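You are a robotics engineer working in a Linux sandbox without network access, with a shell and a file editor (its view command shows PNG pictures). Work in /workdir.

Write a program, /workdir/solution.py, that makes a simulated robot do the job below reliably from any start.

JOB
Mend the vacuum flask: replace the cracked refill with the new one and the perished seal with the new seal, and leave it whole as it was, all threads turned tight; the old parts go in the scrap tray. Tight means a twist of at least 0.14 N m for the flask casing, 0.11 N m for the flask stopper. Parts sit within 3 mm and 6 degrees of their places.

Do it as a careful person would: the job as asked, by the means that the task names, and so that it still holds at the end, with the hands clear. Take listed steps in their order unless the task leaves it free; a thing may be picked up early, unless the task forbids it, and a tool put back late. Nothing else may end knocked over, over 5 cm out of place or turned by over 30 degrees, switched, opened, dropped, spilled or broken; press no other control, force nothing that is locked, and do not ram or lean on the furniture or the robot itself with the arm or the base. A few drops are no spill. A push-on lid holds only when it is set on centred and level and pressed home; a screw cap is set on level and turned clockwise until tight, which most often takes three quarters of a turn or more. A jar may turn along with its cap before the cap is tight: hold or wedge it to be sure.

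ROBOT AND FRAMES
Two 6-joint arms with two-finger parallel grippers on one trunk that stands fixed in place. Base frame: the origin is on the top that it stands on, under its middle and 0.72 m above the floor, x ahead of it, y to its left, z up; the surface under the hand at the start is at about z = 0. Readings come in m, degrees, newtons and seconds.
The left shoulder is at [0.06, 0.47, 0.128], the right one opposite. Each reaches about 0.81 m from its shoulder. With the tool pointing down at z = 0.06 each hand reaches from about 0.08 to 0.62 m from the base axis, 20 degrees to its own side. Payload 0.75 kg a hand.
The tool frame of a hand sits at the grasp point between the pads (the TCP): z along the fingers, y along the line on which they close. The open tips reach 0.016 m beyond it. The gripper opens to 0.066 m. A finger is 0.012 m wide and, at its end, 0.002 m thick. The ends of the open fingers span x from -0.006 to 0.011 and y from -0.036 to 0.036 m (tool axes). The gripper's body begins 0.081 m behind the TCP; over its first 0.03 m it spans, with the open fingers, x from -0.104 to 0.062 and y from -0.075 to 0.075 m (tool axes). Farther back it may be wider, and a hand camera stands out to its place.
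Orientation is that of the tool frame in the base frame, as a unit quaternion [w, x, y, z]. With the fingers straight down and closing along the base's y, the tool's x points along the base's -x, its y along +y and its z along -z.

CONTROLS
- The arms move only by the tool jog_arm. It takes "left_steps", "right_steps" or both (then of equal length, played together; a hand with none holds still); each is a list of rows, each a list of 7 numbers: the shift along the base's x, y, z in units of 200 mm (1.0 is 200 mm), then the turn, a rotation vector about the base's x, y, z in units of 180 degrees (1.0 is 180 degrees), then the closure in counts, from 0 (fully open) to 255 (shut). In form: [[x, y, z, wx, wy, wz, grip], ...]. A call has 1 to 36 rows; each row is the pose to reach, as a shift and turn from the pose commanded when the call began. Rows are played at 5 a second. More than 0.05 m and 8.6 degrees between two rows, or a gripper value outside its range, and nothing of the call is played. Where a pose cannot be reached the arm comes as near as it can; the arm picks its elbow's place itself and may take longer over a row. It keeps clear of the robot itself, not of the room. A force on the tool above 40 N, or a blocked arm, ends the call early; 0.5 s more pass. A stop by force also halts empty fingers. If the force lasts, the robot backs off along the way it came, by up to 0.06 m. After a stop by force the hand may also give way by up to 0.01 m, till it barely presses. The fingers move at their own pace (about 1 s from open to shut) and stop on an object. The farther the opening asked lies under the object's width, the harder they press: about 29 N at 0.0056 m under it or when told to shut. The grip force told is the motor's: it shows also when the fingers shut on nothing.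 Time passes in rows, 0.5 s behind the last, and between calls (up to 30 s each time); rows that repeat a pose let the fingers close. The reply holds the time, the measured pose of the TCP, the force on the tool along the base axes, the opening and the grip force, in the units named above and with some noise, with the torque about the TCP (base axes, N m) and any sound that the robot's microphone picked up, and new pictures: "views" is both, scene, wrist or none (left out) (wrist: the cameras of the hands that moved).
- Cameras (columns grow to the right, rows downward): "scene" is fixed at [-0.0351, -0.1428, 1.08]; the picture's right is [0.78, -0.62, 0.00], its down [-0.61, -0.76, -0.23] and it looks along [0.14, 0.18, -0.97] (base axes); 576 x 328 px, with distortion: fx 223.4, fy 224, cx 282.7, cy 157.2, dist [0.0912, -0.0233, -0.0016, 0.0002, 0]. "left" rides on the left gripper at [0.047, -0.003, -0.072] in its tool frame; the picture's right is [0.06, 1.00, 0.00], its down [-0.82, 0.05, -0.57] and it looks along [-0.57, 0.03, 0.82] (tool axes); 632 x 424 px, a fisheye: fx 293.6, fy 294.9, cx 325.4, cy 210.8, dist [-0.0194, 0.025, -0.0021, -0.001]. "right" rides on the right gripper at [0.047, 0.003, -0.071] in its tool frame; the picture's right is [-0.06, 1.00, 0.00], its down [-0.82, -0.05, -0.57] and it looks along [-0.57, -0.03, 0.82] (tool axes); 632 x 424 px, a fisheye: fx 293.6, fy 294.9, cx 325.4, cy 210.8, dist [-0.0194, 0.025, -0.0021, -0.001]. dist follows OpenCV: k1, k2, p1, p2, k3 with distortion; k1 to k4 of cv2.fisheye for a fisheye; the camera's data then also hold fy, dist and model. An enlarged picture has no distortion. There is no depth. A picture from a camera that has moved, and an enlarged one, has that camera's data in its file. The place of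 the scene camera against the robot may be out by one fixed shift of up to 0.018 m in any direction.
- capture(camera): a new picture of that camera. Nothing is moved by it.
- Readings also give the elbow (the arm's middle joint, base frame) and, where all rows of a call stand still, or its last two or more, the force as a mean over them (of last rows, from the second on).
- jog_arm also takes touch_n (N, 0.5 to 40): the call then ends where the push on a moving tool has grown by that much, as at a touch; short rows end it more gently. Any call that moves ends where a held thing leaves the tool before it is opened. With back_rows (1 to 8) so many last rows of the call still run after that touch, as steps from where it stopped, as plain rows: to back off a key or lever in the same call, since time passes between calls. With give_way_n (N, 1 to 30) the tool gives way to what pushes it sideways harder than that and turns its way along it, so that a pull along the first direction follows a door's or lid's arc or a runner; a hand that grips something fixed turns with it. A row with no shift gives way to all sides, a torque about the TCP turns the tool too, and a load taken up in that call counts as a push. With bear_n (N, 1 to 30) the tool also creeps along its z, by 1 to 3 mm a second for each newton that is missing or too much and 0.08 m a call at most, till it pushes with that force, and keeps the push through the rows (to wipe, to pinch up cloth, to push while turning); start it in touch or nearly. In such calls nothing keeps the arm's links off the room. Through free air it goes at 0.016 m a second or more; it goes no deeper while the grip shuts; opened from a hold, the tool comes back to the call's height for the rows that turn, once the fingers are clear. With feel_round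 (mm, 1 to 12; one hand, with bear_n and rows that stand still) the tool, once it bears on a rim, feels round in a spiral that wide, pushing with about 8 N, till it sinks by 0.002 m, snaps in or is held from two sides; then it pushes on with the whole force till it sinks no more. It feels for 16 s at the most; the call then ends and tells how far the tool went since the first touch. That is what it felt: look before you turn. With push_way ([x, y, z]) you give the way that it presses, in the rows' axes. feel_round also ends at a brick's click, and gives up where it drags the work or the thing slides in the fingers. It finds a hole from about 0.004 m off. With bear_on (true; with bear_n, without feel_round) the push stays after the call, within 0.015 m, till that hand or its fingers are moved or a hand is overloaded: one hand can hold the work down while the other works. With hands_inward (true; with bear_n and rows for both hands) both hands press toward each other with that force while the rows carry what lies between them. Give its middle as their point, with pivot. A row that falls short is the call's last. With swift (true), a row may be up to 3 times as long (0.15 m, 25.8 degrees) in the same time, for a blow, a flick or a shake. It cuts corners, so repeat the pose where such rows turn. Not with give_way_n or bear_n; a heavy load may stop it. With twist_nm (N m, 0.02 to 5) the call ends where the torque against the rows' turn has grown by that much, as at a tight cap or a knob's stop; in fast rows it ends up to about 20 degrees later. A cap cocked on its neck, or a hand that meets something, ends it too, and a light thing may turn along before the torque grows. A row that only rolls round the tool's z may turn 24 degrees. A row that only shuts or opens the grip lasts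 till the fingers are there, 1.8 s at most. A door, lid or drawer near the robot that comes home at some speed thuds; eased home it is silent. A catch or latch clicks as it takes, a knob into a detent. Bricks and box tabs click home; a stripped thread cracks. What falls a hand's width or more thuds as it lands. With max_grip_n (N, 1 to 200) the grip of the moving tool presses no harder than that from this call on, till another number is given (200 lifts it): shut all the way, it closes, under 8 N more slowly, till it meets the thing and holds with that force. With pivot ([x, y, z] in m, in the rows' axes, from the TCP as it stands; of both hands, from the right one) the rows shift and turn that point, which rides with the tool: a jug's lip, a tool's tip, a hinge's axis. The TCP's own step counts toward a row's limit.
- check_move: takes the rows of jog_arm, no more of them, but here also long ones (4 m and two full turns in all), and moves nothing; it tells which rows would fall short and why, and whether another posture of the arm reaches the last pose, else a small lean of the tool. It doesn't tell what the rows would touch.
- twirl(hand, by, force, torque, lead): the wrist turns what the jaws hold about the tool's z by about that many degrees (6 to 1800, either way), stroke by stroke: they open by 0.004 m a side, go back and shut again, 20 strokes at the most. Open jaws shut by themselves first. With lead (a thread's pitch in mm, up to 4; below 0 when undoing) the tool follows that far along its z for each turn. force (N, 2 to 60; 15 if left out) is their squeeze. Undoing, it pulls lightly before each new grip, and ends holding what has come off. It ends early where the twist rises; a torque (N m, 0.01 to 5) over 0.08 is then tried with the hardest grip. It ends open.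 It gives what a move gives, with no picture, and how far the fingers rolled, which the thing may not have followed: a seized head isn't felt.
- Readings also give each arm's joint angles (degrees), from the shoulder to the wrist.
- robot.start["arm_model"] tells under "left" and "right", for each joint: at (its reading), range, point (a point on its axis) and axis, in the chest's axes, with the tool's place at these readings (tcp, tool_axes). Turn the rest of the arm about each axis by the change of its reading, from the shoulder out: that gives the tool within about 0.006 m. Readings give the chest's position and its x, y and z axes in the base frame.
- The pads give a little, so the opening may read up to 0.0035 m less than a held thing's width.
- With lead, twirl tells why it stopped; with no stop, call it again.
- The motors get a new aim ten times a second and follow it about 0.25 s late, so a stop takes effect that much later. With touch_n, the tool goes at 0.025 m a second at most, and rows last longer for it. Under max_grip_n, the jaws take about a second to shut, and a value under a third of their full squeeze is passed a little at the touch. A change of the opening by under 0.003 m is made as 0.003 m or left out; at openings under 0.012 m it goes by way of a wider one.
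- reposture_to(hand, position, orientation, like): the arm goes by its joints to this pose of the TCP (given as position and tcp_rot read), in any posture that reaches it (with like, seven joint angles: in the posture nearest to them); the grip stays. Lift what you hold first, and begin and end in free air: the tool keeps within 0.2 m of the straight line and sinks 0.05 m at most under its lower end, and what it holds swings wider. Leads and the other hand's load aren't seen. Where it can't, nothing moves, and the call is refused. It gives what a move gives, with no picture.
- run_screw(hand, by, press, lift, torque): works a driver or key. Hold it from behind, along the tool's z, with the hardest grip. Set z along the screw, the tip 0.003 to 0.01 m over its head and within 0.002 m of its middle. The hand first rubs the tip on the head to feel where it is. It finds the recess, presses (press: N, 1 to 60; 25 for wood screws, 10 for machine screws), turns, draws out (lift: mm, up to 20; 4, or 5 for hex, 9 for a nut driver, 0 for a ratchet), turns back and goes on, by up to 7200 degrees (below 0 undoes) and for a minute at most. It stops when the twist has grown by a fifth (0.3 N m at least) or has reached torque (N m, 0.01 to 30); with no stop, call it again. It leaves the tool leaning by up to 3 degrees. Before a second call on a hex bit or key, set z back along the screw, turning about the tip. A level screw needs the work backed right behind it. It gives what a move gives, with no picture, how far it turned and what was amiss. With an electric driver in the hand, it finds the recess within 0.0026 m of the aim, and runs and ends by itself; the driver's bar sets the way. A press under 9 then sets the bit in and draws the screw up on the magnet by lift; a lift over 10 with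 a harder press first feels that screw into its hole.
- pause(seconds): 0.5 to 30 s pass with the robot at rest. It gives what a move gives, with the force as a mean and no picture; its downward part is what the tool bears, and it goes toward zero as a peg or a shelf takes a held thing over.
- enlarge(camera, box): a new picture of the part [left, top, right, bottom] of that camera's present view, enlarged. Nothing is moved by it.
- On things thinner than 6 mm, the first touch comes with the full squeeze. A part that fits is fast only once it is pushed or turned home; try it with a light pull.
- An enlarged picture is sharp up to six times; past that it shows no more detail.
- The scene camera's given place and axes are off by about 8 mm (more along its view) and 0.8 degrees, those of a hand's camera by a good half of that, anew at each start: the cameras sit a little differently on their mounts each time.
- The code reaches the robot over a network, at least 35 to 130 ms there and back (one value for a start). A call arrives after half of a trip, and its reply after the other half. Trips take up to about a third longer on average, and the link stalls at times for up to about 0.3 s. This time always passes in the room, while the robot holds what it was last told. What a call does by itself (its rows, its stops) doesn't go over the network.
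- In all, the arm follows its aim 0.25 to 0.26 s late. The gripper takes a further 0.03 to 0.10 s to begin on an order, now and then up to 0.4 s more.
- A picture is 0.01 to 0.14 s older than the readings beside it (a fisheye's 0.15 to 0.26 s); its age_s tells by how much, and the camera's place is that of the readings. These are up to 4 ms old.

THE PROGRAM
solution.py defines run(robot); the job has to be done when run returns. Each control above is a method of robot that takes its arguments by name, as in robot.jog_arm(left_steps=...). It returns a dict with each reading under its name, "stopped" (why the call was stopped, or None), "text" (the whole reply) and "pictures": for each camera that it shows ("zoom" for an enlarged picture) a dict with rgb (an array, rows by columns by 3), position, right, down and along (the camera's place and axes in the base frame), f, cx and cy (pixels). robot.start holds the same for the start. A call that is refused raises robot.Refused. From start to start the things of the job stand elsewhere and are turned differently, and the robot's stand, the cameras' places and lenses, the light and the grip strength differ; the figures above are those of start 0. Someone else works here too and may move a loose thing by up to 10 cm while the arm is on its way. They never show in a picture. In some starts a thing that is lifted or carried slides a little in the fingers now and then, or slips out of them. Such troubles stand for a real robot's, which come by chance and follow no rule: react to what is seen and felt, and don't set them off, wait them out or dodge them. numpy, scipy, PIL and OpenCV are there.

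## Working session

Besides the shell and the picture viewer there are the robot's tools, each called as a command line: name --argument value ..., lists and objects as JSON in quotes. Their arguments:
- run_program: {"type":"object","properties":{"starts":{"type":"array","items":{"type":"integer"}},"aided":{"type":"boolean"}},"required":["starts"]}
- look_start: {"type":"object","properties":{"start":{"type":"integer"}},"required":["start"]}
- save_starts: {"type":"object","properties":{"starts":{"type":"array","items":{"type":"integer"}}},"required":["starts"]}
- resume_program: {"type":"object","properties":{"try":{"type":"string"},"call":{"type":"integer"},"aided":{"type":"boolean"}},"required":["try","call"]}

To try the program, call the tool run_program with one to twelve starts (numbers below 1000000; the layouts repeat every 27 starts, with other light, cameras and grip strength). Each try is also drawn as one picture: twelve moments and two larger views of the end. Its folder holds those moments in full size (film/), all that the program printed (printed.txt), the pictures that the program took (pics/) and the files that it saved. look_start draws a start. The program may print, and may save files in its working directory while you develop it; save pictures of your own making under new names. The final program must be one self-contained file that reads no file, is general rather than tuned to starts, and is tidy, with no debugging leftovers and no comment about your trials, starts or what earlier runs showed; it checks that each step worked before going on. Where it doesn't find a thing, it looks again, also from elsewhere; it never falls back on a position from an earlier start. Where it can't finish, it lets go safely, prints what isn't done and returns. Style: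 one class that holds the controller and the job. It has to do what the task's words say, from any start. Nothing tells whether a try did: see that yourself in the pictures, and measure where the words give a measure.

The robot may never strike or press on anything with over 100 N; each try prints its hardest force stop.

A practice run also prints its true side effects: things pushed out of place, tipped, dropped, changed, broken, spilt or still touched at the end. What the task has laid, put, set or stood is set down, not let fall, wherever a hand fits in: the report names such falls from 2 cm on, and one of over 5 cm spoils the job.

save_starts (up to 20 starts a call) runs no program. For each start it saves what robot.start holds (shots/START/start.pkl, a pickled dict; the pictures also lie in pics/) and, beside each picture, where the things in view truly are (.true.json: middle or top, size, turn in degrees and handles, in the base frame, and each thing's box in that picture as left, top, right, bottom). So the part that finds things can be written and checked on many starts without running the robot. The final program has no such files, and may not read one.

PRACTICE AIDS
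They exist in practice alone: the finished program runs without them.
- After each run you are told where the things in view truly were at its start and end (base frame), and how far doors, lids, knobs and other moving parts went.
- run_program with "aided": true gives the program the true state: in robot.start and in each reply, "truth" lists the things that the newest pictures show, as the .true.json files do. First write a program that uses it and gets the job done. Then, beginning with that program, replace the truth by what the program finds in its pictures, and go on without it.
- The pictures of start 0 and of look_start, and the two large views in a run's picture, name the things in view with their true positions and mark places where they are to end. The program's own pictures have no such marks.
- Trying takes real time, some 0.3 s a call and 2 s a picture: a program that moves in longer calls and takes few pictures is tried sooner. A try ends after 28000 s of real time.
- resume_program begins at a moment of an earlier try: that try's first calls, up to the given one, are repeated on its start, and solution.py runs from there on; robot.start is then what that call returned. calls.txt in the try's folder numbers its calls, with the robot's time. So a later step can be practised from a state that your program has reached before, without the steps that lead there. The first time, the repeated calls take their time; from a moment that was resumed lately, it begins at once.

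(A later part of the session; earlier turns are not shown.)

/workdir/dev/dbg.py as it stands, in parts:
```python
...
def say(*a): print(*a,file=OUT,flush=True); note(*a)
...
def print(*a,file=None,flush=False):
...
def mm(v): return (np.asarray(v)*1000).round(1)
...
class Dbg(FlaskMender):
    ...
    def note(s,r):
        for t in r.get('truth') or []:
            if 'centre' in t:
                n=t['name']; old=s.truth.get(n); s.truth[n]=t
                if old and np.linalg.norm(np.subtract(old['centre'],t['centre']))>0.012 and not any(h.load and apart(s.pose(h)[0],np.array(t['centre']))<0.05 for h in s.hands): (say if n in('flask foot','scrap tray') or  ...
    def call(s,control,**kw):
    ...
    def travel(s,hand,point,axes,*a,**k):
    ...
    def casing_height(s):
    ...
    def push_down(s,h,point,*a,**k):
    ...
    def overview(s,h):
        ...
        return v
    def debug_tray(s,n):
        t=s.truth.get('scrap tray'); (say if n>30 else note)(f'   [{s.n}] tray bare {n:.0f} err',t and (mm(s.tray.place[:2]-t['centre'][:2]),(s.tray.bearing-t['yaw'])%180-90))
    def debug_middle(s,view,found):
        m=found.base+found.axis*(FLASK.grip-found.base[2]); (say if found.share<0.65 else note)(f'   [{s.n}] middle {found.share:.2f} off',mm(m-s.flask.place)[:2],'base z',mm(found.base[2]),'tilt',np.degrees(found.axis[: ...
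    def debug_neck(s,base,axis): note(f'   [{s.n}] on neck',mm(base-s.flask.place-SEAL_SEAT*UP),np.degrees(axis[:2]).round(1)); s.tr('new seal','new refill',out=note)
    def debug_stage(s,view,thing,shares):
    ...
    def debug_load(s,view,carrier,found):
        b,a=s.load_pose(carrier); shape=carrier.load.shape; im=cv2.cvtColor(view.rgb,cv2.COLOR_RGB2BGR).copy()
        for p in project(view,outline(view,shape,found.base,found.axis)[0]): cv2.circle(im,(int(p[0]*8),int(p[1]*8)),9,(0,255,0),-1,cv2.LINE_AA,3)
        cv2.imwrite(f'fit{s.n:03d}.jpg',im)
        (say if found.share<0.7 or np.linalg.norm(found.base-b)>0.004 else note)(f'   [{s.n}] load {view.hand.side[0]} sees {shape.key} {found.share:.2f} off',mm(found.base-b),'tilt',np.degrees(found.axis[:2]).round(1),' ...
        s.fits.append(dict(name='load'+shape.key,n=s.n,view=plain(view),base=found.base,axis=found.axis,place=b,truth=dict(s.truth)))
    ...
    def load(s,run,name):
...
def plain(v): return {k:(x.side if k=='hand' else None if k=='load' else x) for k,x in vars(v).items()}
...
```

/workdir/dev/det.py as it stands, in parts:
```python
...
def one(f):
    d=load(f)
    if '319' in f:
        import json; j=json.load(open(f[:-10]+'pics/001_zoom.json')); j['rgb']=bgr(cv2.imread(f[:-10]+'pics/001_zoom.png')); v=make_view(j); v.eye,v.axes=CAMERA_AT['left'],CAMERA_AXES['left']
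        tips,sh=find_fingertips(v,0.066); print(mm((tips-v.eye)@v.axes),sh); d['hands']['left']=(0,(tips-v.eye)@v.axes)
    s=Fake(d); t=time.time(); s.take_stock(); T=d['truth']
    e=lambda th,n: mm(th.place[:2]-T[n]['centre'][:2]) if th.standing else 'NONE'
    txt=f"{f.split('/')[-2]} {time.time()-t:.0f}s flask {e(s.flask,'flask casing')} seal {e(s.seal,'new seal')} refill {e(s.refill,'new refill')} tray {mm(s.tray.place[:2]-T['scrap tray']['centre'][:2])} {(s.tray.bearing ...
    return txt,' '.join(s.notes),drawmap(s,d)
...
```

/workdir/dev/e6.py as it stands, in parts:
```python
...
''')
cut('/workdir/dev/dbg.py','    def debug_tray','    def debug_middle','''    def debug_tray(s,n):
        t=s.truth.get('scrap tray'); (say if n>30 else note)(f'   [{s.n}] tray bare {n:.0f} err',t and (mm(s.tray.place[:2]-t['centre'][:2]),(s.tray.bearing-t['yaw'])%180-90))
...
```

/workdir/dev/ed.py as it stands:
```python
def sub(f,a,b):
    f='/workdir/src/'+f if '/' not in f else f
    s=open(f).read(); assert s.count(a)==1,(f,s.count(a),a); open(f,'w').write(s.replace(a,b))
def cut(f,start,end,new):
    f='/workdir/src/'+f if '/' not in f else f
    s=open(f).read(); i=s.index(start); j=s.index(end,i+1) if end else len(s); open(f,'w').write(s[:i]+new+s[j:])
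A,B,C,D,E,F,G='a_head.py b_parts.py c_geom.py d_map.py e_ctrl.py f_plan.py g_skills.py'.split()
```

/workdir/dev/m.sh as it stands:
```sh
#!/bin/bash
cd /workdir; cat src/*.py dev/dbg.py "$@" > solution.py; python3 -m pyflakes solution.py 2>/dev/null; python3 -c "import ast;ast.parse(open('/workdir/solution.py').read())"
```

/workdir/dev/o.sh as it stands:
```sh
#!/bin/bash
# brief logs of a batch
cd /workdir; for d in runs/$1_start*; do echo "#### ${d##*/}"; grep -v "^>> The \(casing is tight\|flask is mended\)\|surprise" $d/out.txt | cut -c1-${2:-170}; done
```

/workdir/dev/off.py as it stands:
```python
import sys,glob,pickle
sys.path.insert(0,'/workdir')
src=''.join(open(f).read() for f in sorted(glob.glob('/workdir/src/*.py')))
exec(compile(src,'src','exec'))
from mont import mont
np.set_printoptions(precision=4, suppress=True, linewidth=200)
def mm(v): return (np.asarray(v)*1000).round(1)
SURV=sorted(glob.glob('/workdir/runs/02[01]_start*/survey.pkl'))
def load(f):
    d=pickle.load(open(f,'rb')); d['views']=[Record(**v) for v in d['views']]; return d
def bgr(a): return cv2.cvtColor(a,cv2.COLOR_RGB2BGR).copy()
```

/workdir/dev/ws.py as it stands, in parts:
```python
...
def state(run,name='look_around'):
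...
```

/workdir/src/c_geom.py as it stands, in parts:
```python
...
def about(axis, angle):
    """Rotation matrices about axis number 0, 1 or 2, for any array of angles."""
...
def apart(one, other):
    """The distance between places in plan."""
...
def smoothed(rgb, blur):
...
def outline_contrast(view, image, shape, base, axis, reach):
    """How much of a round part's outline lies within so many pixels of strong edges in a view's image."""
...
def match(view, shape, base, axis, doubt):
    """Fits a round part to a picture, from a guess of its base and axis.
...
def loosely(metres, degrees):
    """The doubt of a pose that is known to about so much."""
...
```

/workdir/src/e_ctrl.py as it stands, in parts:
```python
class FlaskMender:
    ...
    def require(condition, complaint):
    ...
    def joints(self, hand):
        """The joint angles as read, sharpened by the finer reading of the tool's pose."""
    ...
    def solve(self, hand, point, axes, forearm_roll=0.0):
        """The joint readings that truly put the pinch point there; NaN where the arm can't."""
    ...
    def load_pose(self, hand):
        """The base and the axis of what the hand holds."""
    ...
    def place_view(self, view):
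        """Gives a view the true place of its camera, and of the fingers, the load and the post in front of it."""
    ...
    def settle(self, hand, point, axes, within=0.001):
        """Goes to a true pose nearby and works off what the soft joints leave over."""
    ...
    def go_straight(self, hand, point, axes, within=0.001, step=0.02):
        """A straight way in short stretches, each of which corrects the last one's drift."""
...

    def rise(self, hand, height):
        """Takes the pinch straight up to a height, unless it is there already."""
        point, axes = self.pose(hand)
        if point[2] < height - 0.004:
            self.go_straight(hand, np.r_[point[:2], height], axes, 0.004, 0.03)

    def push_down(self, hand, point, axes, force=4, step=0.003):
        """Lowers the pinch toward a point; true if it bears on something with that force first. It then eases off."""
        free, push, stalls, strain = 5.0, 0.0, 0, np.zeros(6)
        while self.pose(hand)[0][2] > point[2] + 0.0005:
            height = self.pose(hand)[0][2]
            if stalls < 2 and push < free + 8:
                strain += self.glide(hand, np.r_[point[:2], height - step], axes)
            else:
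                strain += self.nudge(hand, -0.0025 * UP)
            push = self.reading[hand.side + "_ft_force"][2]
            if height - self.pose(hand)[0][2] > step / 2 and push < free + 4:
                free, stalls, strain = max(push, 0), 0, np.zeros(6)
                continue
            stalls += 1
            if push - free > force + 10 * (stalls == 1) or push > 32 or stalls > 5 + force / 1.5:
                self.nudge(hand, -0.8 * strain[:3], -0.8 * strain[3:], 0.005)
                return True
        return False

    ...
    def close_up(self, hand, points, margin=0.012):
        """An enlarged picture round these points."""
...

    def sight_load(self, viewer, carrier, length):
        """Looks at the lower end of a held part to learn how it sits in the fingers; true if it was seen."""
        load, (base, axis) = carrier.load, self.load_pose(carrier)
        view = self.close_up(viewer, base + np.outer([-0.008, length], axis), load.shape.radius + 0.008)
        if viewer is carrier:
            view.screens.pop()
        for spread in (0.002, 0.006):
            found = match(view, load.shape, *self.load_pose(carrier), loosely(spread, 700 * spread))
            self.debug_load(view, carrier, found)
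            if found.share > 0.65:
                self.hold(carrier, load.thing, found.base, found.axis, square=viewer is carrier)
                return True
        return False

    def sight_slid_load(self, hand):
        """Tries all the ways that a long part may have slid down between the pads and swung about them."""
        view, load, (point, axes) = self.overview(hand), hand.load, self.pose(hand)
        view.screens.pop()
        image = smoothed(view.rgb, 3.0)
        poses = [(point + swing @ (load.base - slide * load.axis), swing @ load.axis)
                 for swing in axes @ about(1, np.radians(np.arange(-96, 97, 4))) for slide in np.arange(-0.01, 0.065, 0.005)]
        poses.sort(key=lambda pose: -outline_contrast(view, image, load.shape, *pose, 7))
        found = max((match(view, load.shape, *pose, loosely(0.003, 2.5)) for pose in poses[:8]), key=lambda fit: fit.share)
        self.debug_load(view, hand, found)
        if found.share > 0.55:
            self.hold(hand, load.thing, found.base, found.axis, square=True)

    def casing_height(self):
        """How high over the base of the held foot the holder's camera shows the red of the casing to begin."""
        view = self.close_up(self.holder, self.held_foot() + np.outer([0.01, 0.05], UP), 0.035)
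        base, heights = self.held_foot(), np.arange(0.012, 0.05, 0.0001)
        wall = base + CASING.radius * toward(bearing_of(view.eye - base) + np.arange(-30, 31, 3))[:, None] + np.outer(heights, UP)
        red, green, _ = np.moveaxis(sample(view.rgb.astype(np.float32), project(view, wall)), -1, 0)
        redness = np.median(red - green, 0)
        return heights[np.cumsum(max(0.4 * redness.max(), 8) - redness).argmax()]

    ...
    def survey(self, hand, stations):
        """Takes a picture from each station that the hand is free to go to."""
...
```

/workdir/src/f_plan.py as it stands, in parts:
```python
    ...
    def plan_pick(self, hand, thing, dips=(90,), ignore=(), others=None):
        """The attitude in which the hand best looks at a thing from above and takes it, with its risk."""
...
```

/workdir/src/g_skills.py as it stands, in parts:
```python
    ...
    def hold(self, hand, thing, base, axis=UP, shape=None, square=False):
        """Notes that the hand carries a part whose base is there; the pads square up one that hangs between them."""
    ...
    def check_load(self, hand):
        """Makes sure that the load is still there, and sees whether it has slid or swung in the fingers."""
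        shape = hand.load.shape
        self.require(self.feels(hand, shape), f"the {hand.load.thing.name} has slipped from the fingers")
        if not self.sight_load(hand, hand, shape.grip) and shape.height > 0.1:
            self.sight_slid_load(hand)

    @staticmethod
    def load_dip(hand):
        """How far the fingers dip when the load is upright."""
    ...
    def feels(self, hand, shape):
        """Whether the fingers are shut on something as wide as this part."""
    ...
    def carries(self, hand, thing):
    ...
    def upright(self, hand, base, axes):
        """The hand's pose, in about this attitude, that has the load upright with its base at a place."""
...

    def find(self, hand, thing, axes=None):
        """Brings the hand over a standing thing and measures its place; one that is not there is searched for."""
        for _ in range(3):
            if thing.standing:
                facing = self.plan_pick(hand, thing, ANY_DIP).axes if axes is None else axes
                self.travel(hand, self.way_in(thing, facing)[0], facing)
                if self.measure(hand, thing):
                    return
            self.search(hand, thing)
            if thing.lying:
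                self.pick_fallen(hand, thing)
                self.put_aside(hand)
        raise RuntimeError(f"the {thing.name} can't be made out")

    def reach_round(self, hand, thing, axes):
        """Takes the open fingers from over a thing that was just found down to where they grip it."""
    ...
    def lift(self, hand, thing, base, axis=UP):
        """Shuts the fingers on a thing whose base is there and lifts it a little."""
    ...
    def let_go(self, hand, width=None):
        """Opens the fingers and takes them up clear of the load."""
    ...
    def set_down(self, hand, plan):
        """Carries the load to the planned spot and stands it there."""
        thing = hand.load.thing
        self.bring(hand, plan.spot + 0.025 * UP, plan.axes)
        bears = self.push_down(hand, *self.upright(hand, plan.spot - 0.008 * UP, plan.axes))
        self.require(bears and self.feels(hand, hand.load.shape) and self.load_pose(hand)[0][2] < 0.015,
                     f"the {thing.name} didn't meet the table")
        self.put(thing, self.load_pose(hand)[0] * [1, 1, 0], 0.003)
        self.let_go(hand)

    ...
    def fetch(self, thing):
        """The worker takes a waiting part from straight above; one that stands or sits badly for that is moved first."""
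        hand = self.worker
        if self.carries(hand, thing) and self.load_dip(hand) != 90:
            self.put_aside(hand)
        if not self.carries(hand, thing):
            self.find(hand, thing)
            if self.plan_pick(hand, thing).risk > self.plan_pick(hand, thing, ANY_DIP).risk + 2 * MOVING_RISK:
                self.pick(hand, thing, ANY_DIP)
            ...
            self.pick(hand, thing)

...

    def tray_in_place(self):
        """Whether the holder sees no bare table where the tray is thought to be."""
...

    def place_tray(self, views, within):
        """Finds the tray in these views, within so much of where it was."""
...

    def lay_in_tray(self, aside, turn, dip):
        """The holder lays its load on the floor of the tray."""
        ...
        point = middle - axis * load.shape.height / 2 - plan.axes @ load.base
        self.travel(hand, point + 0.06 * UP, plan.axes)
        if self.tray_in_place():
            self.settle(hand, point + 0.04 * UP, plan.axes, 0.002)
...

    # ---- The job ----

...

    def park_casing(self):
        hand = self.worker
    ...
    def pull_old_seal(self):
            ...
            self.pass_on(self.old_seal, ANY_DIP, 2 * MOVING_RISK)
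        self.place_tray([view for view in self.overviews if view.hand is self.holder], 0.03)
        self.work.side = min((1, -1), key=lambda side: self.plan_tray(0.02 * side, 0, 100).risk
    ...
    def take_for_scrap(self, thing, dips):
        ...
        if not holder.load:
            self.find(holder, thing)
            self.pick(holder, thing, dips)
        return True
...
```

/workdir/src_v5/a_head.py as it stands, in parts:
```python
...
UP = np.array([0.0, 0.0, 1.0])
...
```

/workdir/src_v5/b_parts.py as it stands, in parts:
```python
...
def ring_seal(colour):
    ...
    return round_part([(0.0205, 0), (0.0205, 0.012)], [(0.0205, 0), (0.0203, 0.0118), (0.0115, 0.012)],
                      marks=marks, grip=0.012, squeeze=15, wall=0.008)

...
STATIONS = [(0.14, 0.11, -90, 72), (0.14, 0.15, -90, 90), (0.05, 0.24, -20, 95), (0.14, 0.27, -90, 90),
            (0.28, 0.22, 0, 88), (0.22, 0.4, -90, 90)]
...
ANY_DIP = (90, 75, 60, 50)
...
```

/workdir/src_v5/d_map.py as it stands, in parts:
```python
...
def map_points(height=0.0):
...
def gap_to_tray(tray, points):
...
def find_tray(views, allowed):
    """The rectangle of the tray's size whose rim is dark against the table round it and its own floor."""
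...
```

```bash
cd /workdir/dev; python3 - <<'E'
from ed import *
sub(B,'squeeze=15, wall=0.008)','squeeze=15, wall=0.006)')
cut(E,'    def sight_load(self','    def casing_height(self','''    def sight_load(self, viewer, carrier, length):
        """Looks at the lower end of a held part to learn how it sits in the fingers; returns the fit, if there is one."""
        load, (base, axis) = carrier.load, self.load_pose(carrier)
        view = self.close_up(viewer, base + np.outer([-0.008, length], axis), load.shape.radius + 0.008)
        if viewer is carrier:
            view.screens.pop()
        for spread in (0.002, 0.006):
            found = match(view, load.shape, *self.load_pose(carrier), loosely(spread, 700 * spread))
            self.debug_load(view, carrier, found)
            if found.share > 0.65:
                self.hold(carrier, load.thing, found.base, found.axis, square=viewer is carrier)
                return found
        return None

    def sight_slid_load(self, hand):
        """Tries all the ways that a long part may have slid down between the pads and swung about them."""
        view, load, (point, axes) = self.overview(hand), hand.load, self.pose(hand)
        view.screens.pop()
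        image, fits = smoothed(view.rgb, 3.0), []
        swings = axes @ about(1, np.radians(np.arange(-96, 97, 4)))
        for slide in np.arange(0, load.shape.height + load.base @ load.axis + 0.005, 0.005):
            poses = [(point + swing @ (load.base - slide * load.axis), swing @ load.axis) for swing in swings]
            pose = max(poses, key=lambda pose: outline_contrast(view, image, load.shape, *pose, 7))
            fits.append(match(view, load.shape, *pose, loosely(0.002, 2)))
        fits.append(match(view, load.shape, *self.load_pose(hand), loosely(0.001, 1)))
        found = max(fits, key=lambda fit: fit.share + fit.rim_share)
        self.debug_slid(view, hand, found, fits)
        if found.share > 0.55 and found.share + found.rim_share > fits[-1].share + fits[-1].rim_share + 0.2:
            print(f"The {load.thing.name} has slid in the fingers.")
            self.hold(hand, load.thing, found.base, found.axis, square=True)

''')
sub(G,'''        if not self.sight_load(hand, hand, shape.grip) and shape.height > 0.1:
            self.sight_slid_load(hand)
''','''        found = self.sight_load(hand, hand, shape.grip)
        if shape.height > 0.1 and not (found and found.rim_share > 0.62):
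            self.sight_slid_load(hand)
''')
sub(G,'''        bears = self.push_down(hand, *self.upright(hand, plan.spot - 0.008 * UP, plan.axes))
        self.require(bears and self.feels(hand, hand.load.shape) and self.load_pose(hand)[0][2] < 0.015,
                     f"the {thing.name} didn't meet the table")
''','''        for force in (4, 10):
            bears = self.push_down(hand, *self.upright(hand, plan.spot - 0.008 * UP, plan.axes), force)
            if self.load_pose(hand)[0][2] < 0.008:
                break
        self.require(bears and self.feels(hand, hand.load.shape), f"the {thing.name} didn't meet the table")
''')
sub(G,'''    def find(self, hand, thing, axes=None):''','''    def find(self, hand, thing, axes=None, dips=ANY_DIP):''')
sub(G,"self.plan_pick(hand, thing, ANY_DIP).axes if axes is None","self.plan_pick(hand, thing, dips).axes if axes is None")
sub(G,"            self.find(holder, thing)\n","            self.find(holder, thing, dips=dips)\n")
sub(G,'''        if self.carries(hand, thing) and self.load_dip(hand) != 90:
''','''        if self.carries(hand, thing) and (self.load_dip(hand) != 90 or hand.load.base[2] > thing.shape.grip + 0.015):
''')
cut(E,'    def rise(self','    def push_down(self','''    def rise(self, hand, height):
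        """Takes the pinch straight up to a height, or as near to that as the arm reaches."""
        point, axes = self.pose(hand)
        rises = np.linspace(0, height - point[2], 16)
        reachable = np.isfinite(self.solve(hand, point + np.outer(rises, UP), axes, self.joints(hand)[3])).all(-1)
        rise = rises[reachable].max(initial=0)
        if rise > 0.004:
            self.go_straight(hand, point + rise * UP, axes, 0.004, 0.03)

''')
cut(G,'    def tray_in_place(self','    def place_tray(self','')
cut(G,'''        self.travel(hand, point + 0.06 * UP, plan.axes)
        if self.tray_in_place():''','    # ---- The job ----','''        self.travel(hand, point + 0.05 * UP, plan.axes)
        self.settle(hand, point + 0.035 * UP, plan.axes, 0.002)
        for force in (4, 10):
            bears = self.push_down(hand, point - 0.012 * UP, plan.axes, force, 0.004)
            laid = bears and self.pose(hand)[0][2] < point[2] + 0.012
            if laid:
                break
        self.require(self.feels(hand, load.shape), f"the {load.thing.name} has slipped from the fingers")
        if laid:
            self.let_go(hand, min(load.shape.gape, 2 * load.shape.radius + 0.012))
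            load.thing.place[:] = plan.spot
        else:
            self.rise(hand, point[2] + 0.06)
            self.check_load(hand)
        self.place_tray(self.survey(hand, STATIONS[:4]), 0.15)
        self.require(laid and gap_to_tray(self.tray, plan.spot) < -0.01, f"the {load.thing.name} is not in the tray")

''')
sub('/workdir/dev/dbg.py','''    def debug_tray(s,n):
        t=s.truth.get('scrap tray'); (say if n>30 else note)(f'   [{s.n}] tray bare {n:.0f} err',t and (mm(s.tray.place[:2]-t['centre'][:2]),(s.tray.bearing-t['yaw'])%180-90))
''','''    def place_tray(s,views,within):
        super().place_tray(views,within); t=s.truth.get('scrap tray'); e=mm(s.tray.place[:2]-t['centre'][:2]) if t else np.zeros(2)
        (say if np.abs(e).max()>20 else note)(f'   [{s.n}] tray merit {s.tray.merit:.2f} err',e,t and (s.tray.bearing-t['yaw']+90)%180-90)
    def debug_slid(s,view,hand,found,fits):
        b=s.load_pose(hand)[0]; (say if np.linalg.norm(found.base-b)>0.006 else note)(f'   [{s.n}] slid? {hand.load.shape.key} best {found.share:.2f} {found.rim_share:.2f} off',mm(found.base-b),f'stay {fits[-1].share:.2f} {fits[-1].rim_share:.2f}')
        s.fits.append(dict(name='slid'+hand.load.shape.key,n=s.n,view=plain(view),base=found.base,axis=found.axis,place=b,truth=dict(s.truth),pose=s.pose(hand),load=(hand.load.base,hand.load.axis)))
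''')
sub('/workdir/dev/dbg.py',"sees {shape.key} {found.share:.2f} off","sees {shape.key} {found.share:.2f} {found.rim_share:.2f} off")
E
cat > q.py <<'E'
from ws import *
for f in sorted(glob.glob('/workdir/runs/04[46]_start*/state_look_around.pkl')+glob.glob('/workdir/runs/053_start*/state_look_around.pkl')):
    run=f.split('/')[-2]; s=state(run); V=[v for v in s.overviews if v.hand is s.holder][:4]
    for v in V:
        if not hasattr(v,'table_colour'): v.table_colour=v.hand.table_colour
    t=find_tray([s.place_view(v) for v in V],apart(map_points(),s.tray.place)<0.15)
    print(run,mm(t.place-s.tray.place)[:2],t.bearing-s.tray.bearing,round(float(t.merit),2),round(float(s.tray.merit),2),end=' | ')
E
python3 q.py
```

```text
044_start11 [-5. 10.] 3 0.37 0.33 | 044_start12 [-2.5  0. ] -3 0.35 0.27 | 044_start13 [ 0. 10.] 9 0.36 0.22 | 044_start14 [5. 0.] 0 0.27 0.11 | 044_start15 [0.  2.5] -3 0.37 0.32 | 044_start17 [ 0. 15.] 0 0.35 0.27 | 044_start2 [0. 0.] 3 0.39 0.2 | 044_start3 [ 7.5 -2.5] 3 0.34 0.25 | 046_start11 [-2.5  5. ] 3 0.36 0.2 | 046_start13 [0. 5.] 3 0.35 0.28 | 046_start14 [ 2.5 -2.5] 0 0.27 0.11 | 046_start2 [ 0.  -2.5] 3 0.39 0.2 | 053_start1 [-5.   2.5] -3 0.35 0.23 | 053_start13 [ 0. 15.] 12 0.36 0.22 | 053_start14 [2.5 0. ] 0 0.28 0.11 | 053_start16 [0. 0.] 0 0.31 0.27 | 053_start18 [-7.5  2.5] -3 0.57 0.25 | 053_start19 [ 0. 10.] -3 0.35 0.21 | 053_start6 [-2.5 -7.5] 3 0.28 0.23 | 053_start9 [-2.5  2.5] -3 0.31 0.27 | 
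```

```bash
cd /workdir/dev; python3 - <<'E'
from ed import *
cut(G,'    def place_tray(self','    def lay_in_tray(self','''    def place_tray(self, views, least, most):
        """Finds the tray in these views; its new place counts if that is between so far from the old one."""
        found = find_tray([self.place_view(view) for view in views], apart(map_points(), self.tray.place) < most)
        if found.merit > 0.12 and apart(found.place, self.tray.place) >= least:
            found.bearing += 180 * round((self.tray.bearing - found.bearing) / 180)
            self.tray = found

''')
sub(G,"STATIONS[:4]), 0.15)","STATIONS[:4]), 0.035, 0.15)")
sub(G,"if view.hand is self.holder], 0.03)","if view.hand is self.holder], 0, 0.03)")
sub('/workdir/dev/dbg.py',"def place_tray(s,views,within):\n        super().place_tray(views,within)","def place_tray(s,*a):\n        super().place_tray(*a)")
sub('/workdir/dev/dbg.py',"(s.tray.bearing-t['yaw']+90)%180-90","(s.tray.bearing-t['yaw'])%180-90")
E
cd ..; cat > dev/t_slide.py <<'E'
def main(s):
    s.load('053_start19','park_casing'); s.n=314; h=s.worker
    for t,ds in ((s.casing,(0.008,0.018,0.035,0.055)),(s.refill,(0.0,0.008,0.018,0.035))):
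        for d in ds:
            s.find(h,t); plan=s.plan_pick(h,t); s.reach_round(h,t,plan.axes); s.rise(h,s.pose(h)[0][2]+d); s.settle(h,t.place+UP*(t.shape.grip+d),plan.axes)
            spot=t.place.copy(); s.lift(h,t,t.place+UP*d); s.check_load(h); s.call('capture',camera='scene')
            n='flask casing' if t is s.casing else 'new refill'; T=s.truth[n]
            say(f'[{s.n}] {t.name} slid {d*1000:.0f}: base err',mm(s.load_pose(h)[0]-[*T['centre'][:2],T['foot_top_z'][0]]))
            s.set_down(h,Record(spot=spot,axes=plan.axes))
E
dev/m.sh dev/t_slide.py
```

```text
(no output)
```

resume_program --try "053_start19" --call 314 --aided true

```text
start 19: the program ran to its end; ended at 751 s after 333 calls; force stops 0; side effects: vac foot is still touched; vac refill is still touched; picture: runs/054_start19/film.png
truly, at the start (base frame, m): flask foot middle [0.118, -0.031, 0.018], turned -107.0 degrees; new refill middle [0.212, -0.064, 0.073], turned 64.0 degrees; new seal middle [0.059, -0.116, 0.006], turned -112.0 degrees; flask casing middle [0.118, -0.031, 0.103], turned -107.0 degrees; flask cup middle [0.118, -0.031, 0.179], turned -107.0 degrees; scrap tray top [0.076, 0.212, 0.004], turned -87.0 degrees; leaflet middle [0.435, 0.118, 0.133], turned -80.0 degrees; scrap tray middle [0.076, 0.212, 0.015], turned -87.0 degrees; carton of flask cups middle [0.54, -0.5, 0.045], turned -85.0 degrees; mug middle [0.55, -0.27, 0.048], turned 110.0 degrees
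truly, at the end (base frame, m): flask foot middle [0.209, -0.191, 0.018], turned -139.0 degrees; new refill middle [0.101, -0.176, 0.073], turned 37.0 degrees; new seal middle [0.059, -0.116, 0.006], turned -112.0 degrees; flask casing middle [0.21, -0.314, 0.079], turned 177.0 degrees; flask cup middle [0.21, -0.314, 0.155], turned 177.0 degrees; cracked refill middle [0.209, -0.191, 0.084], turned -139.0 degrees; perished seal middle [0.208, -0.191, 0.155], turned -139.0 degrees; scrap tray top [0.076, 0.212, 0.004], turned -87.0 degrees; mug middle [0.55, -0.27, 0.048], turned 110.0 degrees; leaflet middle [0.435, 0.118, 0.133], turned -80.0 degrees; scrap tray middle [0.076, 0.212, 0.015], turned -87.0 degrees
The casing has slid in the fingers.
The casing has slid in the fingers.
The casing has slid in the fingers.
The new refill has slid in the fingers.
```

```bash
cd /workdir; dev/o.sh 054 170
```

```text
#### 054_start19
   [335] load r sees CASING 0.87 0.80 off [ 1.3 -0.5 -7.2] tilt [-0.4 -0. ] was [ 0.2 -0.3]
[336] casing slid 8: base err [8.8 5.7 0.9]
   [377] load r sees CASING 0.67 0.26 off [ 0.1 -0.7 -1.8] tilt [-0.2  0.1] was [-0.  -0.1]
   [379] slid? CASING best 0.85 0.91 off [  0.6  -0.5 -15.9] stay 0.56 0.21
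>> The casing has slid in the fingers.
[380] casing slid 18: base err [ 9.2  6.  -0.4]
   [426] slid? CASING best 0.91 0.94 off [  0.6  -0.8 -31.9] stay 0.64 0.42
>> The casing has slid in the fingers.
[427] casing slid 35: base err [ 8.9  5.5 -0.5]
   [469] load r sees CASING 0.69 0.33 off [-0.9 -0.1 -0.6] tilt [0.5 0.1] was [0.1 0.1]
   [471] slid? CASING best 0.91 0.92 off [ -0.1   0.  -53.1] stay 0.58 0.40
>> The casing has slid in the fingers.
[472] casing slid 55: base err [10.5  5.7 -0.8]
   [508] load r sees REFILL 0.22 0.24 off [-5.9 -1.6  0.3] tilt [3.2 1.5] was [-0.   0.7]
   [508] load r sees REFILL 0.30 0.17 off [-38.1  14.9   5.4] tilt [10.2  1.2] was [-0.   0.7]
[511] new refill slid 0: base err [ 7.   4.3 -0.9]
   [514] load r sees REFILL 0.32 0.31 off [-4.6 -1.1  2.3] tilt [2.5 0.1] was [-0.1 -0.3]
   [514] load r sees REFILL 0.26 0.16 off [-40.5  13.9   8.1] tilt [11.7  0.6] was [-0.1 -0.3]
   [557] load r sees REFILL 0.24 0.18 off [-1.6  3.2  0.2] tilt [ 0.4 -0.5] was [-0.1 -0.1]
   [557] load r sees REFILL 0.55 0.44 off [-51.1  21.5   6. ] tilt [15.6 -3.6] was [-0.1 -0.1]
   [559] slid? REFILL best 0.58 0.61 off [-6.3  3.3 -9.4] stay 0.28 0.21
>> The new refill has slid in the fingers.
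[560] new refill slid 8: base err [ 1.   8.4 -2.1]
   [563] load r sees REFILL 0.23 0.26 off [-11.2   2.6   1. ] tilt [ 4.5 -1.1] was [ 0.  -0.5]
   [563] load r sees REFILL 0.13 0.12 off [-21.8   5.2  -2. ] tilt [ 4.6 -6.3] was [ 0.  -0.5]
   [603] load r sees REFILL 0.58 0.14 off [ 0.1 -1.3 -0.5] tilt [0.3 1. ] was [0.1 0.1]
   [603] load r sees REFILL 0.35 0.18 off [36.5 -2.3 -0.6] tilt [-7.6  0.6] was [0.1 0.1]
   [605] slid? REFILL best 0.51 0.44 off [120.1   2.9   5.5] stay 0.44 0.25
[606] new refill slid 18: base err [ 6.5  6.4 17.6]
   [609] load r sees REFILL 0.62 0.18 off [ 0.  -1.3 -1.1] tilt [ 0.2 -0.1] was [-0.1 -0.9]
   [609] load r sees REFILL 0.26 0.17 off [38.9 -1.7  5.8] tilt [-10.3  -0.4] was [-0.1 -0.9]
   [611] slid? REFILL best 0.52 0.48 off [115.6  -2.4  12.2] stay 0.45 0.25
Traceback (most recent call last):
  File "solution.py", line 1988, in run
    try: main(s)
         ~~~~^^^
  File "solution.py", line 2020, in main
    spot=t.place.copy(); s.lift(h,t,t.place+UP*d); s.check_load(h); s.call('capture',camera='scene')
                         ~~~~~~^^^^^^^^^^^^^^^^^^
  File "solution.py", line 1331, in lift
    self.require(self.feels(hand, thing.shape), f"the fingers missed the {thing.name}")
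    ~~~~~~~~~~~~^^^^^^^^^^^^^^^^^^^^^^^^^^^^^^^^^^^^^^^^^^^^^^^^^^^^^^^^^^^^^^^^^^^^^^^
  File "solution.py", line 603, in require
    raise RuntimeError(complaint)
RuntimeError: the fingers missed the new refill

|  | calls 647 t 751.3
```

```bash
cd /workdir; wc -l src/*; cat src/a_head.py src/b_parts.py
```

```text
    54 src/a_head.py
    82 src/b_parts.py
   307 src/c_geom.py
   122 src/d_map.py
   575 src/e_ctrl.py
   111 src/f_plan.py
   609 src/g_skills.py
  1860 total
"""Mends the vacuum flask with two arms.

The hand on the side of the spare parts (the worker) handles things from above;
the hand on the side of the scrap tray (the holder) steadies the foot and takes
the old parts away. Things are found in the pictures of the hand cameras, and
each close look also refines a model of where the hands truly are.
"""
from itertools import takewhile
from types import SimpleNamespace as Record

import cv2
import numpy as np
from scipy.optimize import least_squares
from scipy.spatial import ConvexHull
from scipy.spatial.distance import cdist
from scipy.spatial.transform import Rotation

UP = np.array([0.0, 0.0, 1.0])
OPEN, SHUT = 0, 255

# ---- The robot (metres; points of a hand are in its tool frame) ----

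SHOULDER = {"left": np.array([0.06, 0.47, 0.128]), "right": np.array([0.06, -0.47, 0.128])}
JOINT_SIGN = {"left": np.array([-1, 1, 1, -1, 1, -1]), "right": np.ones(6)}
JOINT_LOW = np.radians([-170, -100, 38, -165, -100, -168])
JOINT_HIGH = np.radians([170, 66, 168, 165, 122, 168])
# How far a joint's command may lead it either way before friction lets it follow.
JOINT_PLAY = np.radians([0.14, 0.38, 0.27, 0.16, 0.16, 0.12])
UPPER_ARM, ELBOW_KINK = np.hypot(0.3, 0.05955), np.arctan2(0.05955, 0.3)
FOREARM, WRIST_TO_TCP = 0.3, 0.1997
WIDEST = 0.066
FINGERTIPS = np.array([0.0025, 0.0, 0.016])
PINCH = np.array([0.001, 0.0, 0.016])
CAMERA_AT = {"left": np.array([0.0472, -0.0028, -0.0715]), "right": np.array([0.0472, 0.0028, -0.0715])}
CAMERA_AXES = {
    "left": np.array([[0.06, 0.9982, 0.0], [-0.8174, 0.0492, -0.574], [-0.573, 0.0344, 0.8188]]).T,
    "right": np.array([[-0.06, 0.9982, 0.0], [-0.8174, -0.0492, -0.574], [-0.573, -0.0344, 0.8188]]).T,
}
# Corners of a finger from its tip; the first five lie on the outline that the camera sees.
FINGER = 1e-3 * np.array([
    [14.05, 23.15, -46.7], [5, 1.6, 0], [5, 0, 0], [-5, 0, 0], [-21.9, 4.8, -46.5],
    [-5, 1.6, 0], [33, 31, -58], [33, 6, -58], [-31, 31, -58], [-31, 5, -58], [33, 31, -85], [-31, 5, -85]])
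# Balls (x, y, z, radius) that cover one finger, and the rest of the hand.
FINGER_BALLS = 1e-3 * np.array([
    [2.5, 2, 10, 6], [3, 6, -4, 11], [4, 11, -24, 18], [-12, 17, -45, 18], [20, 17, -45, 18], [0, 17, -68, 22]])
HAND_BALLS = 1e-3 * np.array([
    [0, -55, -88, 26], [0, -20, -88, 26], [0, 20, -88, 26], [0, 55, -88, 26], [53, 0, -85, 17],
    [-80, 0, -120, 36], [-45, 0, -120, 25], [0, 0, -120, 38], [0, 0, -160, 38], [0, 0, -200, 42]])
POST_RADIUS, POST_HEIGHT = 0.055, 0.08
SHAFT_FOOT, SHAFT_WAY, SHAFT_RADIUS = np.array([0.0, 0.0, 0.06]), np.array([-0.287, 0.0, 0.958]), 0.03
# Usual size of an arm's errors: six joint offsets, a shift of its base, a turn of its camera.
ERROR_SIZE = np.r_[np.radians([1.5, 0.8, 0.8, 3, 3, 2]), [0.004] * 3, np.radians([0.5] * 3)]

ERROR_DRIFT = np.r_[np.radians([0.1, 0.15, 0.15, 0.35, 0.35, 0.35]), [0.0004] * 3, np.radians([0.02] * 3)]

# ---- The parts ----


def round_part(profile, rims, flanks=(), marks=(), grip=0.0, squeeze=200, wall=0.0):
    """A turned part, measured from the middle of its base.

    profile: its outer (radius, height) from the base up; rims: (radius, height) of its visible edges;
    flanks: (radius, from, to) of its straight sides; marks: (tone, height, ring, other ring), where
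    the first ring of radii has more of that tone than the other one when it is seen from above.
    It is taken at the height grip: across its body or, as a seal stays round so, by its wall to that depth.
    """
    radius = max(radius for radius, _ in profile)
    return Record(profile=profile, rims=rims, flanks=flanks, marks=marks, radius=radius, height=profile[-1][1],
                  grip=grip, squeeze=squeeze, aside=np.array([0, 0.0155 * bool(wall), wall]),
                  gape=0.022 if wall else WIDEST, stand_back=0.03 if profile[-1][0] > 0.03 else 0.0,
                  widths=(0.0015, 0.014) if wall else (2 * radius - 0.005, 2 * radius + 0.002))


def ring_seal(colour):
    marks = [(colour, 0.012, (0.013, 0.019), other) for other in ((0, 0.009), (0.023, 0.03))]
    return round_part([(0.0205, 0), (0.0205, 0.012)], [(0.0205, 0), (0.0203, 0.0118), (0.0115, 0.012)],
                      marks=marks, grip=0.012, squeeze=15, wall=0.006)


NEW_SEAL, OLD_SEAL = ring_seal("pale"), ring_seal("red")
REFILL = round_part(
    [(0.0235, 0), (0.0235, 0.116), (0.0145, 0.131), (0.0145, 0.1405), (0.0155, 0.141), (0.0155, 0.145)],
    [(0.0233, 0.005), (0.0233, 0.1155), (0.0156, 0.1443), (0.0122, 0.144)], [(0.0232, 0.005, 0.113)],
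    [("light", 0.145, (0.012, 0.016), (0, 0.01)), ("light", 0.145, (0.018, 0.03), (0, 0.01))], grip=0.09, squeeze=20)
# The casing keeps its stopper and its cup on throughout.
CASING = round_part(
    [(0.031, 0), (0.031, 0.179)],
    [(0.031, 0.0003), (0.031, 0.07), (0.031, 0.1), (0.031, 0.131), (0.0307, 0.1787)], [(0.031, 0.001, 0.176)],
    [("red", 0.006, (0, 0.031), (0.045, 0.06)), ("pale", 0.179, (0, 0.03), (0.04, 0.055))], grip=0.111)

# The flask at each stage: whole, without its casing, without the seal as well, and its foot alone.
FLASK = round_part(
    [(0.031, 0), (0.031, 0.203)],
    [(0.0312, 0.0005), (0.031, 0.024), (0.031, 0.094), (0.031, 0.124), (0.031, 0.155), (0.0307, 0.2027)],
    [(0.0312, 0.001, 0.023), (0.031, 0.025, 0.2)],
    [("red", 0.03, (0, 0.031), (0.045, 0.06)), ("pale", 0.203, (0, 0.03), (0.04, 0.055))], grip=0.135)
BODY = [(0.031, 0), (0.031, 0.024), (0.0265, 0.0245), (0.0265, 0.036), (0.0235, 0.0365), (0.0235, 0.128), (0.0145, 0.143)]
SEALED = round_part(
    BODY + [(0.0145, 0.149), (0.0205, 0.1495), (0.0205, 0.161)],
    [(0.0306, 0.024), (0.0235, 0.1275), (0.0205, 0.149), (0.0203, 0.1608), (0.0115, 0.161)], [(0.0235, 0.04, 0.126)],
    [("light", 0.161, ring, (0, 0.01)) for ring in ((0.013, 0.019), (0.022, 0.03))], grip=0.161, wall=0.005)
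UNSEALED = round_part(
    BODY + [(0.0145, 0.1525), (0.0155, 0.153), (0.0155, 0.157)],
    [(0.0233, 0.1275), (0.0156, 0.1563), (0.0122, 0.156)], [(0.0232, 0.04, 0.125)],
    [("light", 0.157, ring, (0, 0.01)) for ring in ((0.012, 0.016), (0.018, 0.03))], grip=0.157, wall=0.005)
FOOT = round_part(
    [(0.029, 0), (0.031, 0.002), (0.031, 0.024), (0.0269, 0.0245), (0.0269, 0.036)],
    [(0.029, 0.0002), (0.0306, 0.024), (0.0261, 0.0357), (0.0245, 0.036)], [(0.0311, 0.003, 0.022), (0.0269, 0.025, 0.034)],
    [("light", 0.024, (0.04, 0.055), (0, 0.029))], grip=0.01)
# Heights over the base of the foot.
SOCKET_FLOOR, CASING_SEAT, THREAD_START, SEAL_SEAT = 0.012, 0.024, 0.03, 0.149

# Each thing's name and shape, and the shape that the flask has with it.
THINGS = [("flask", FLASK, None), ("casing", CASING, FLASK), ("new refill", REFILL, UNSEALED),
          ("new seal", NEW_SEAL, SEALED), ("cracked refill", REFILL, UNSEALED), ("perished seal", OLD_SEAL, SEALED)]
TRAY_SIZE, TRAY_RIM, TRAY_FLOOR = np.array([0.23, 0.15]), 0.03, 0.004

# ---- The room ----

MAP_CORNER, MAP_CELL, MAP_SHAPE = np.array([-0.35, -0.65]), 0.0025, (380, 520)
CLUTTER_HEIGHT, SAFE_HEIGHT = 0.27, 0.32
# Where the left hand looks from (x, y, bearing, dip); the right hand's stations mirror these.
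STATIONS = [(0.14, 0.11, -90, 72), (0.14, 0.15, -90, 90), (0.05, 0.24, -20, 95), (0.14, 0.27, -90, 90),
            (0.28, 0.22, 0, 88), (0.22, 0.4, -90, 90)]
MORE_STATIONS = [(0.1, 0.33, -60, 90), (0.2, 0.13, -40, 90), (0.3, 0.35, -130, 90), (0.12, 0.2, -130, 85)]

# ---- The job ----

HOVER, LIFTED = 0.015, 0.29
ANY_DIP = (90, 75, 60, 50)
MOVING_RISK = 0.7
# How the holder takes a part of the flask from the side.
FOOT_HOLD = Record(shape=FOOT, base=0.0, height=0.013, dip=30, past=0.004)
REFILL_HOLD = Record(shape=REFILL, base=SOCKET_FLOOR, height=0.08, dip=10, past=0.004)
# Degrees that the casing turns with each grip; the twists (N m) at which it is tight, and surely home.
STROKE, TIGHT, HOME_TWIST = 70, 0.14, 0.38
```

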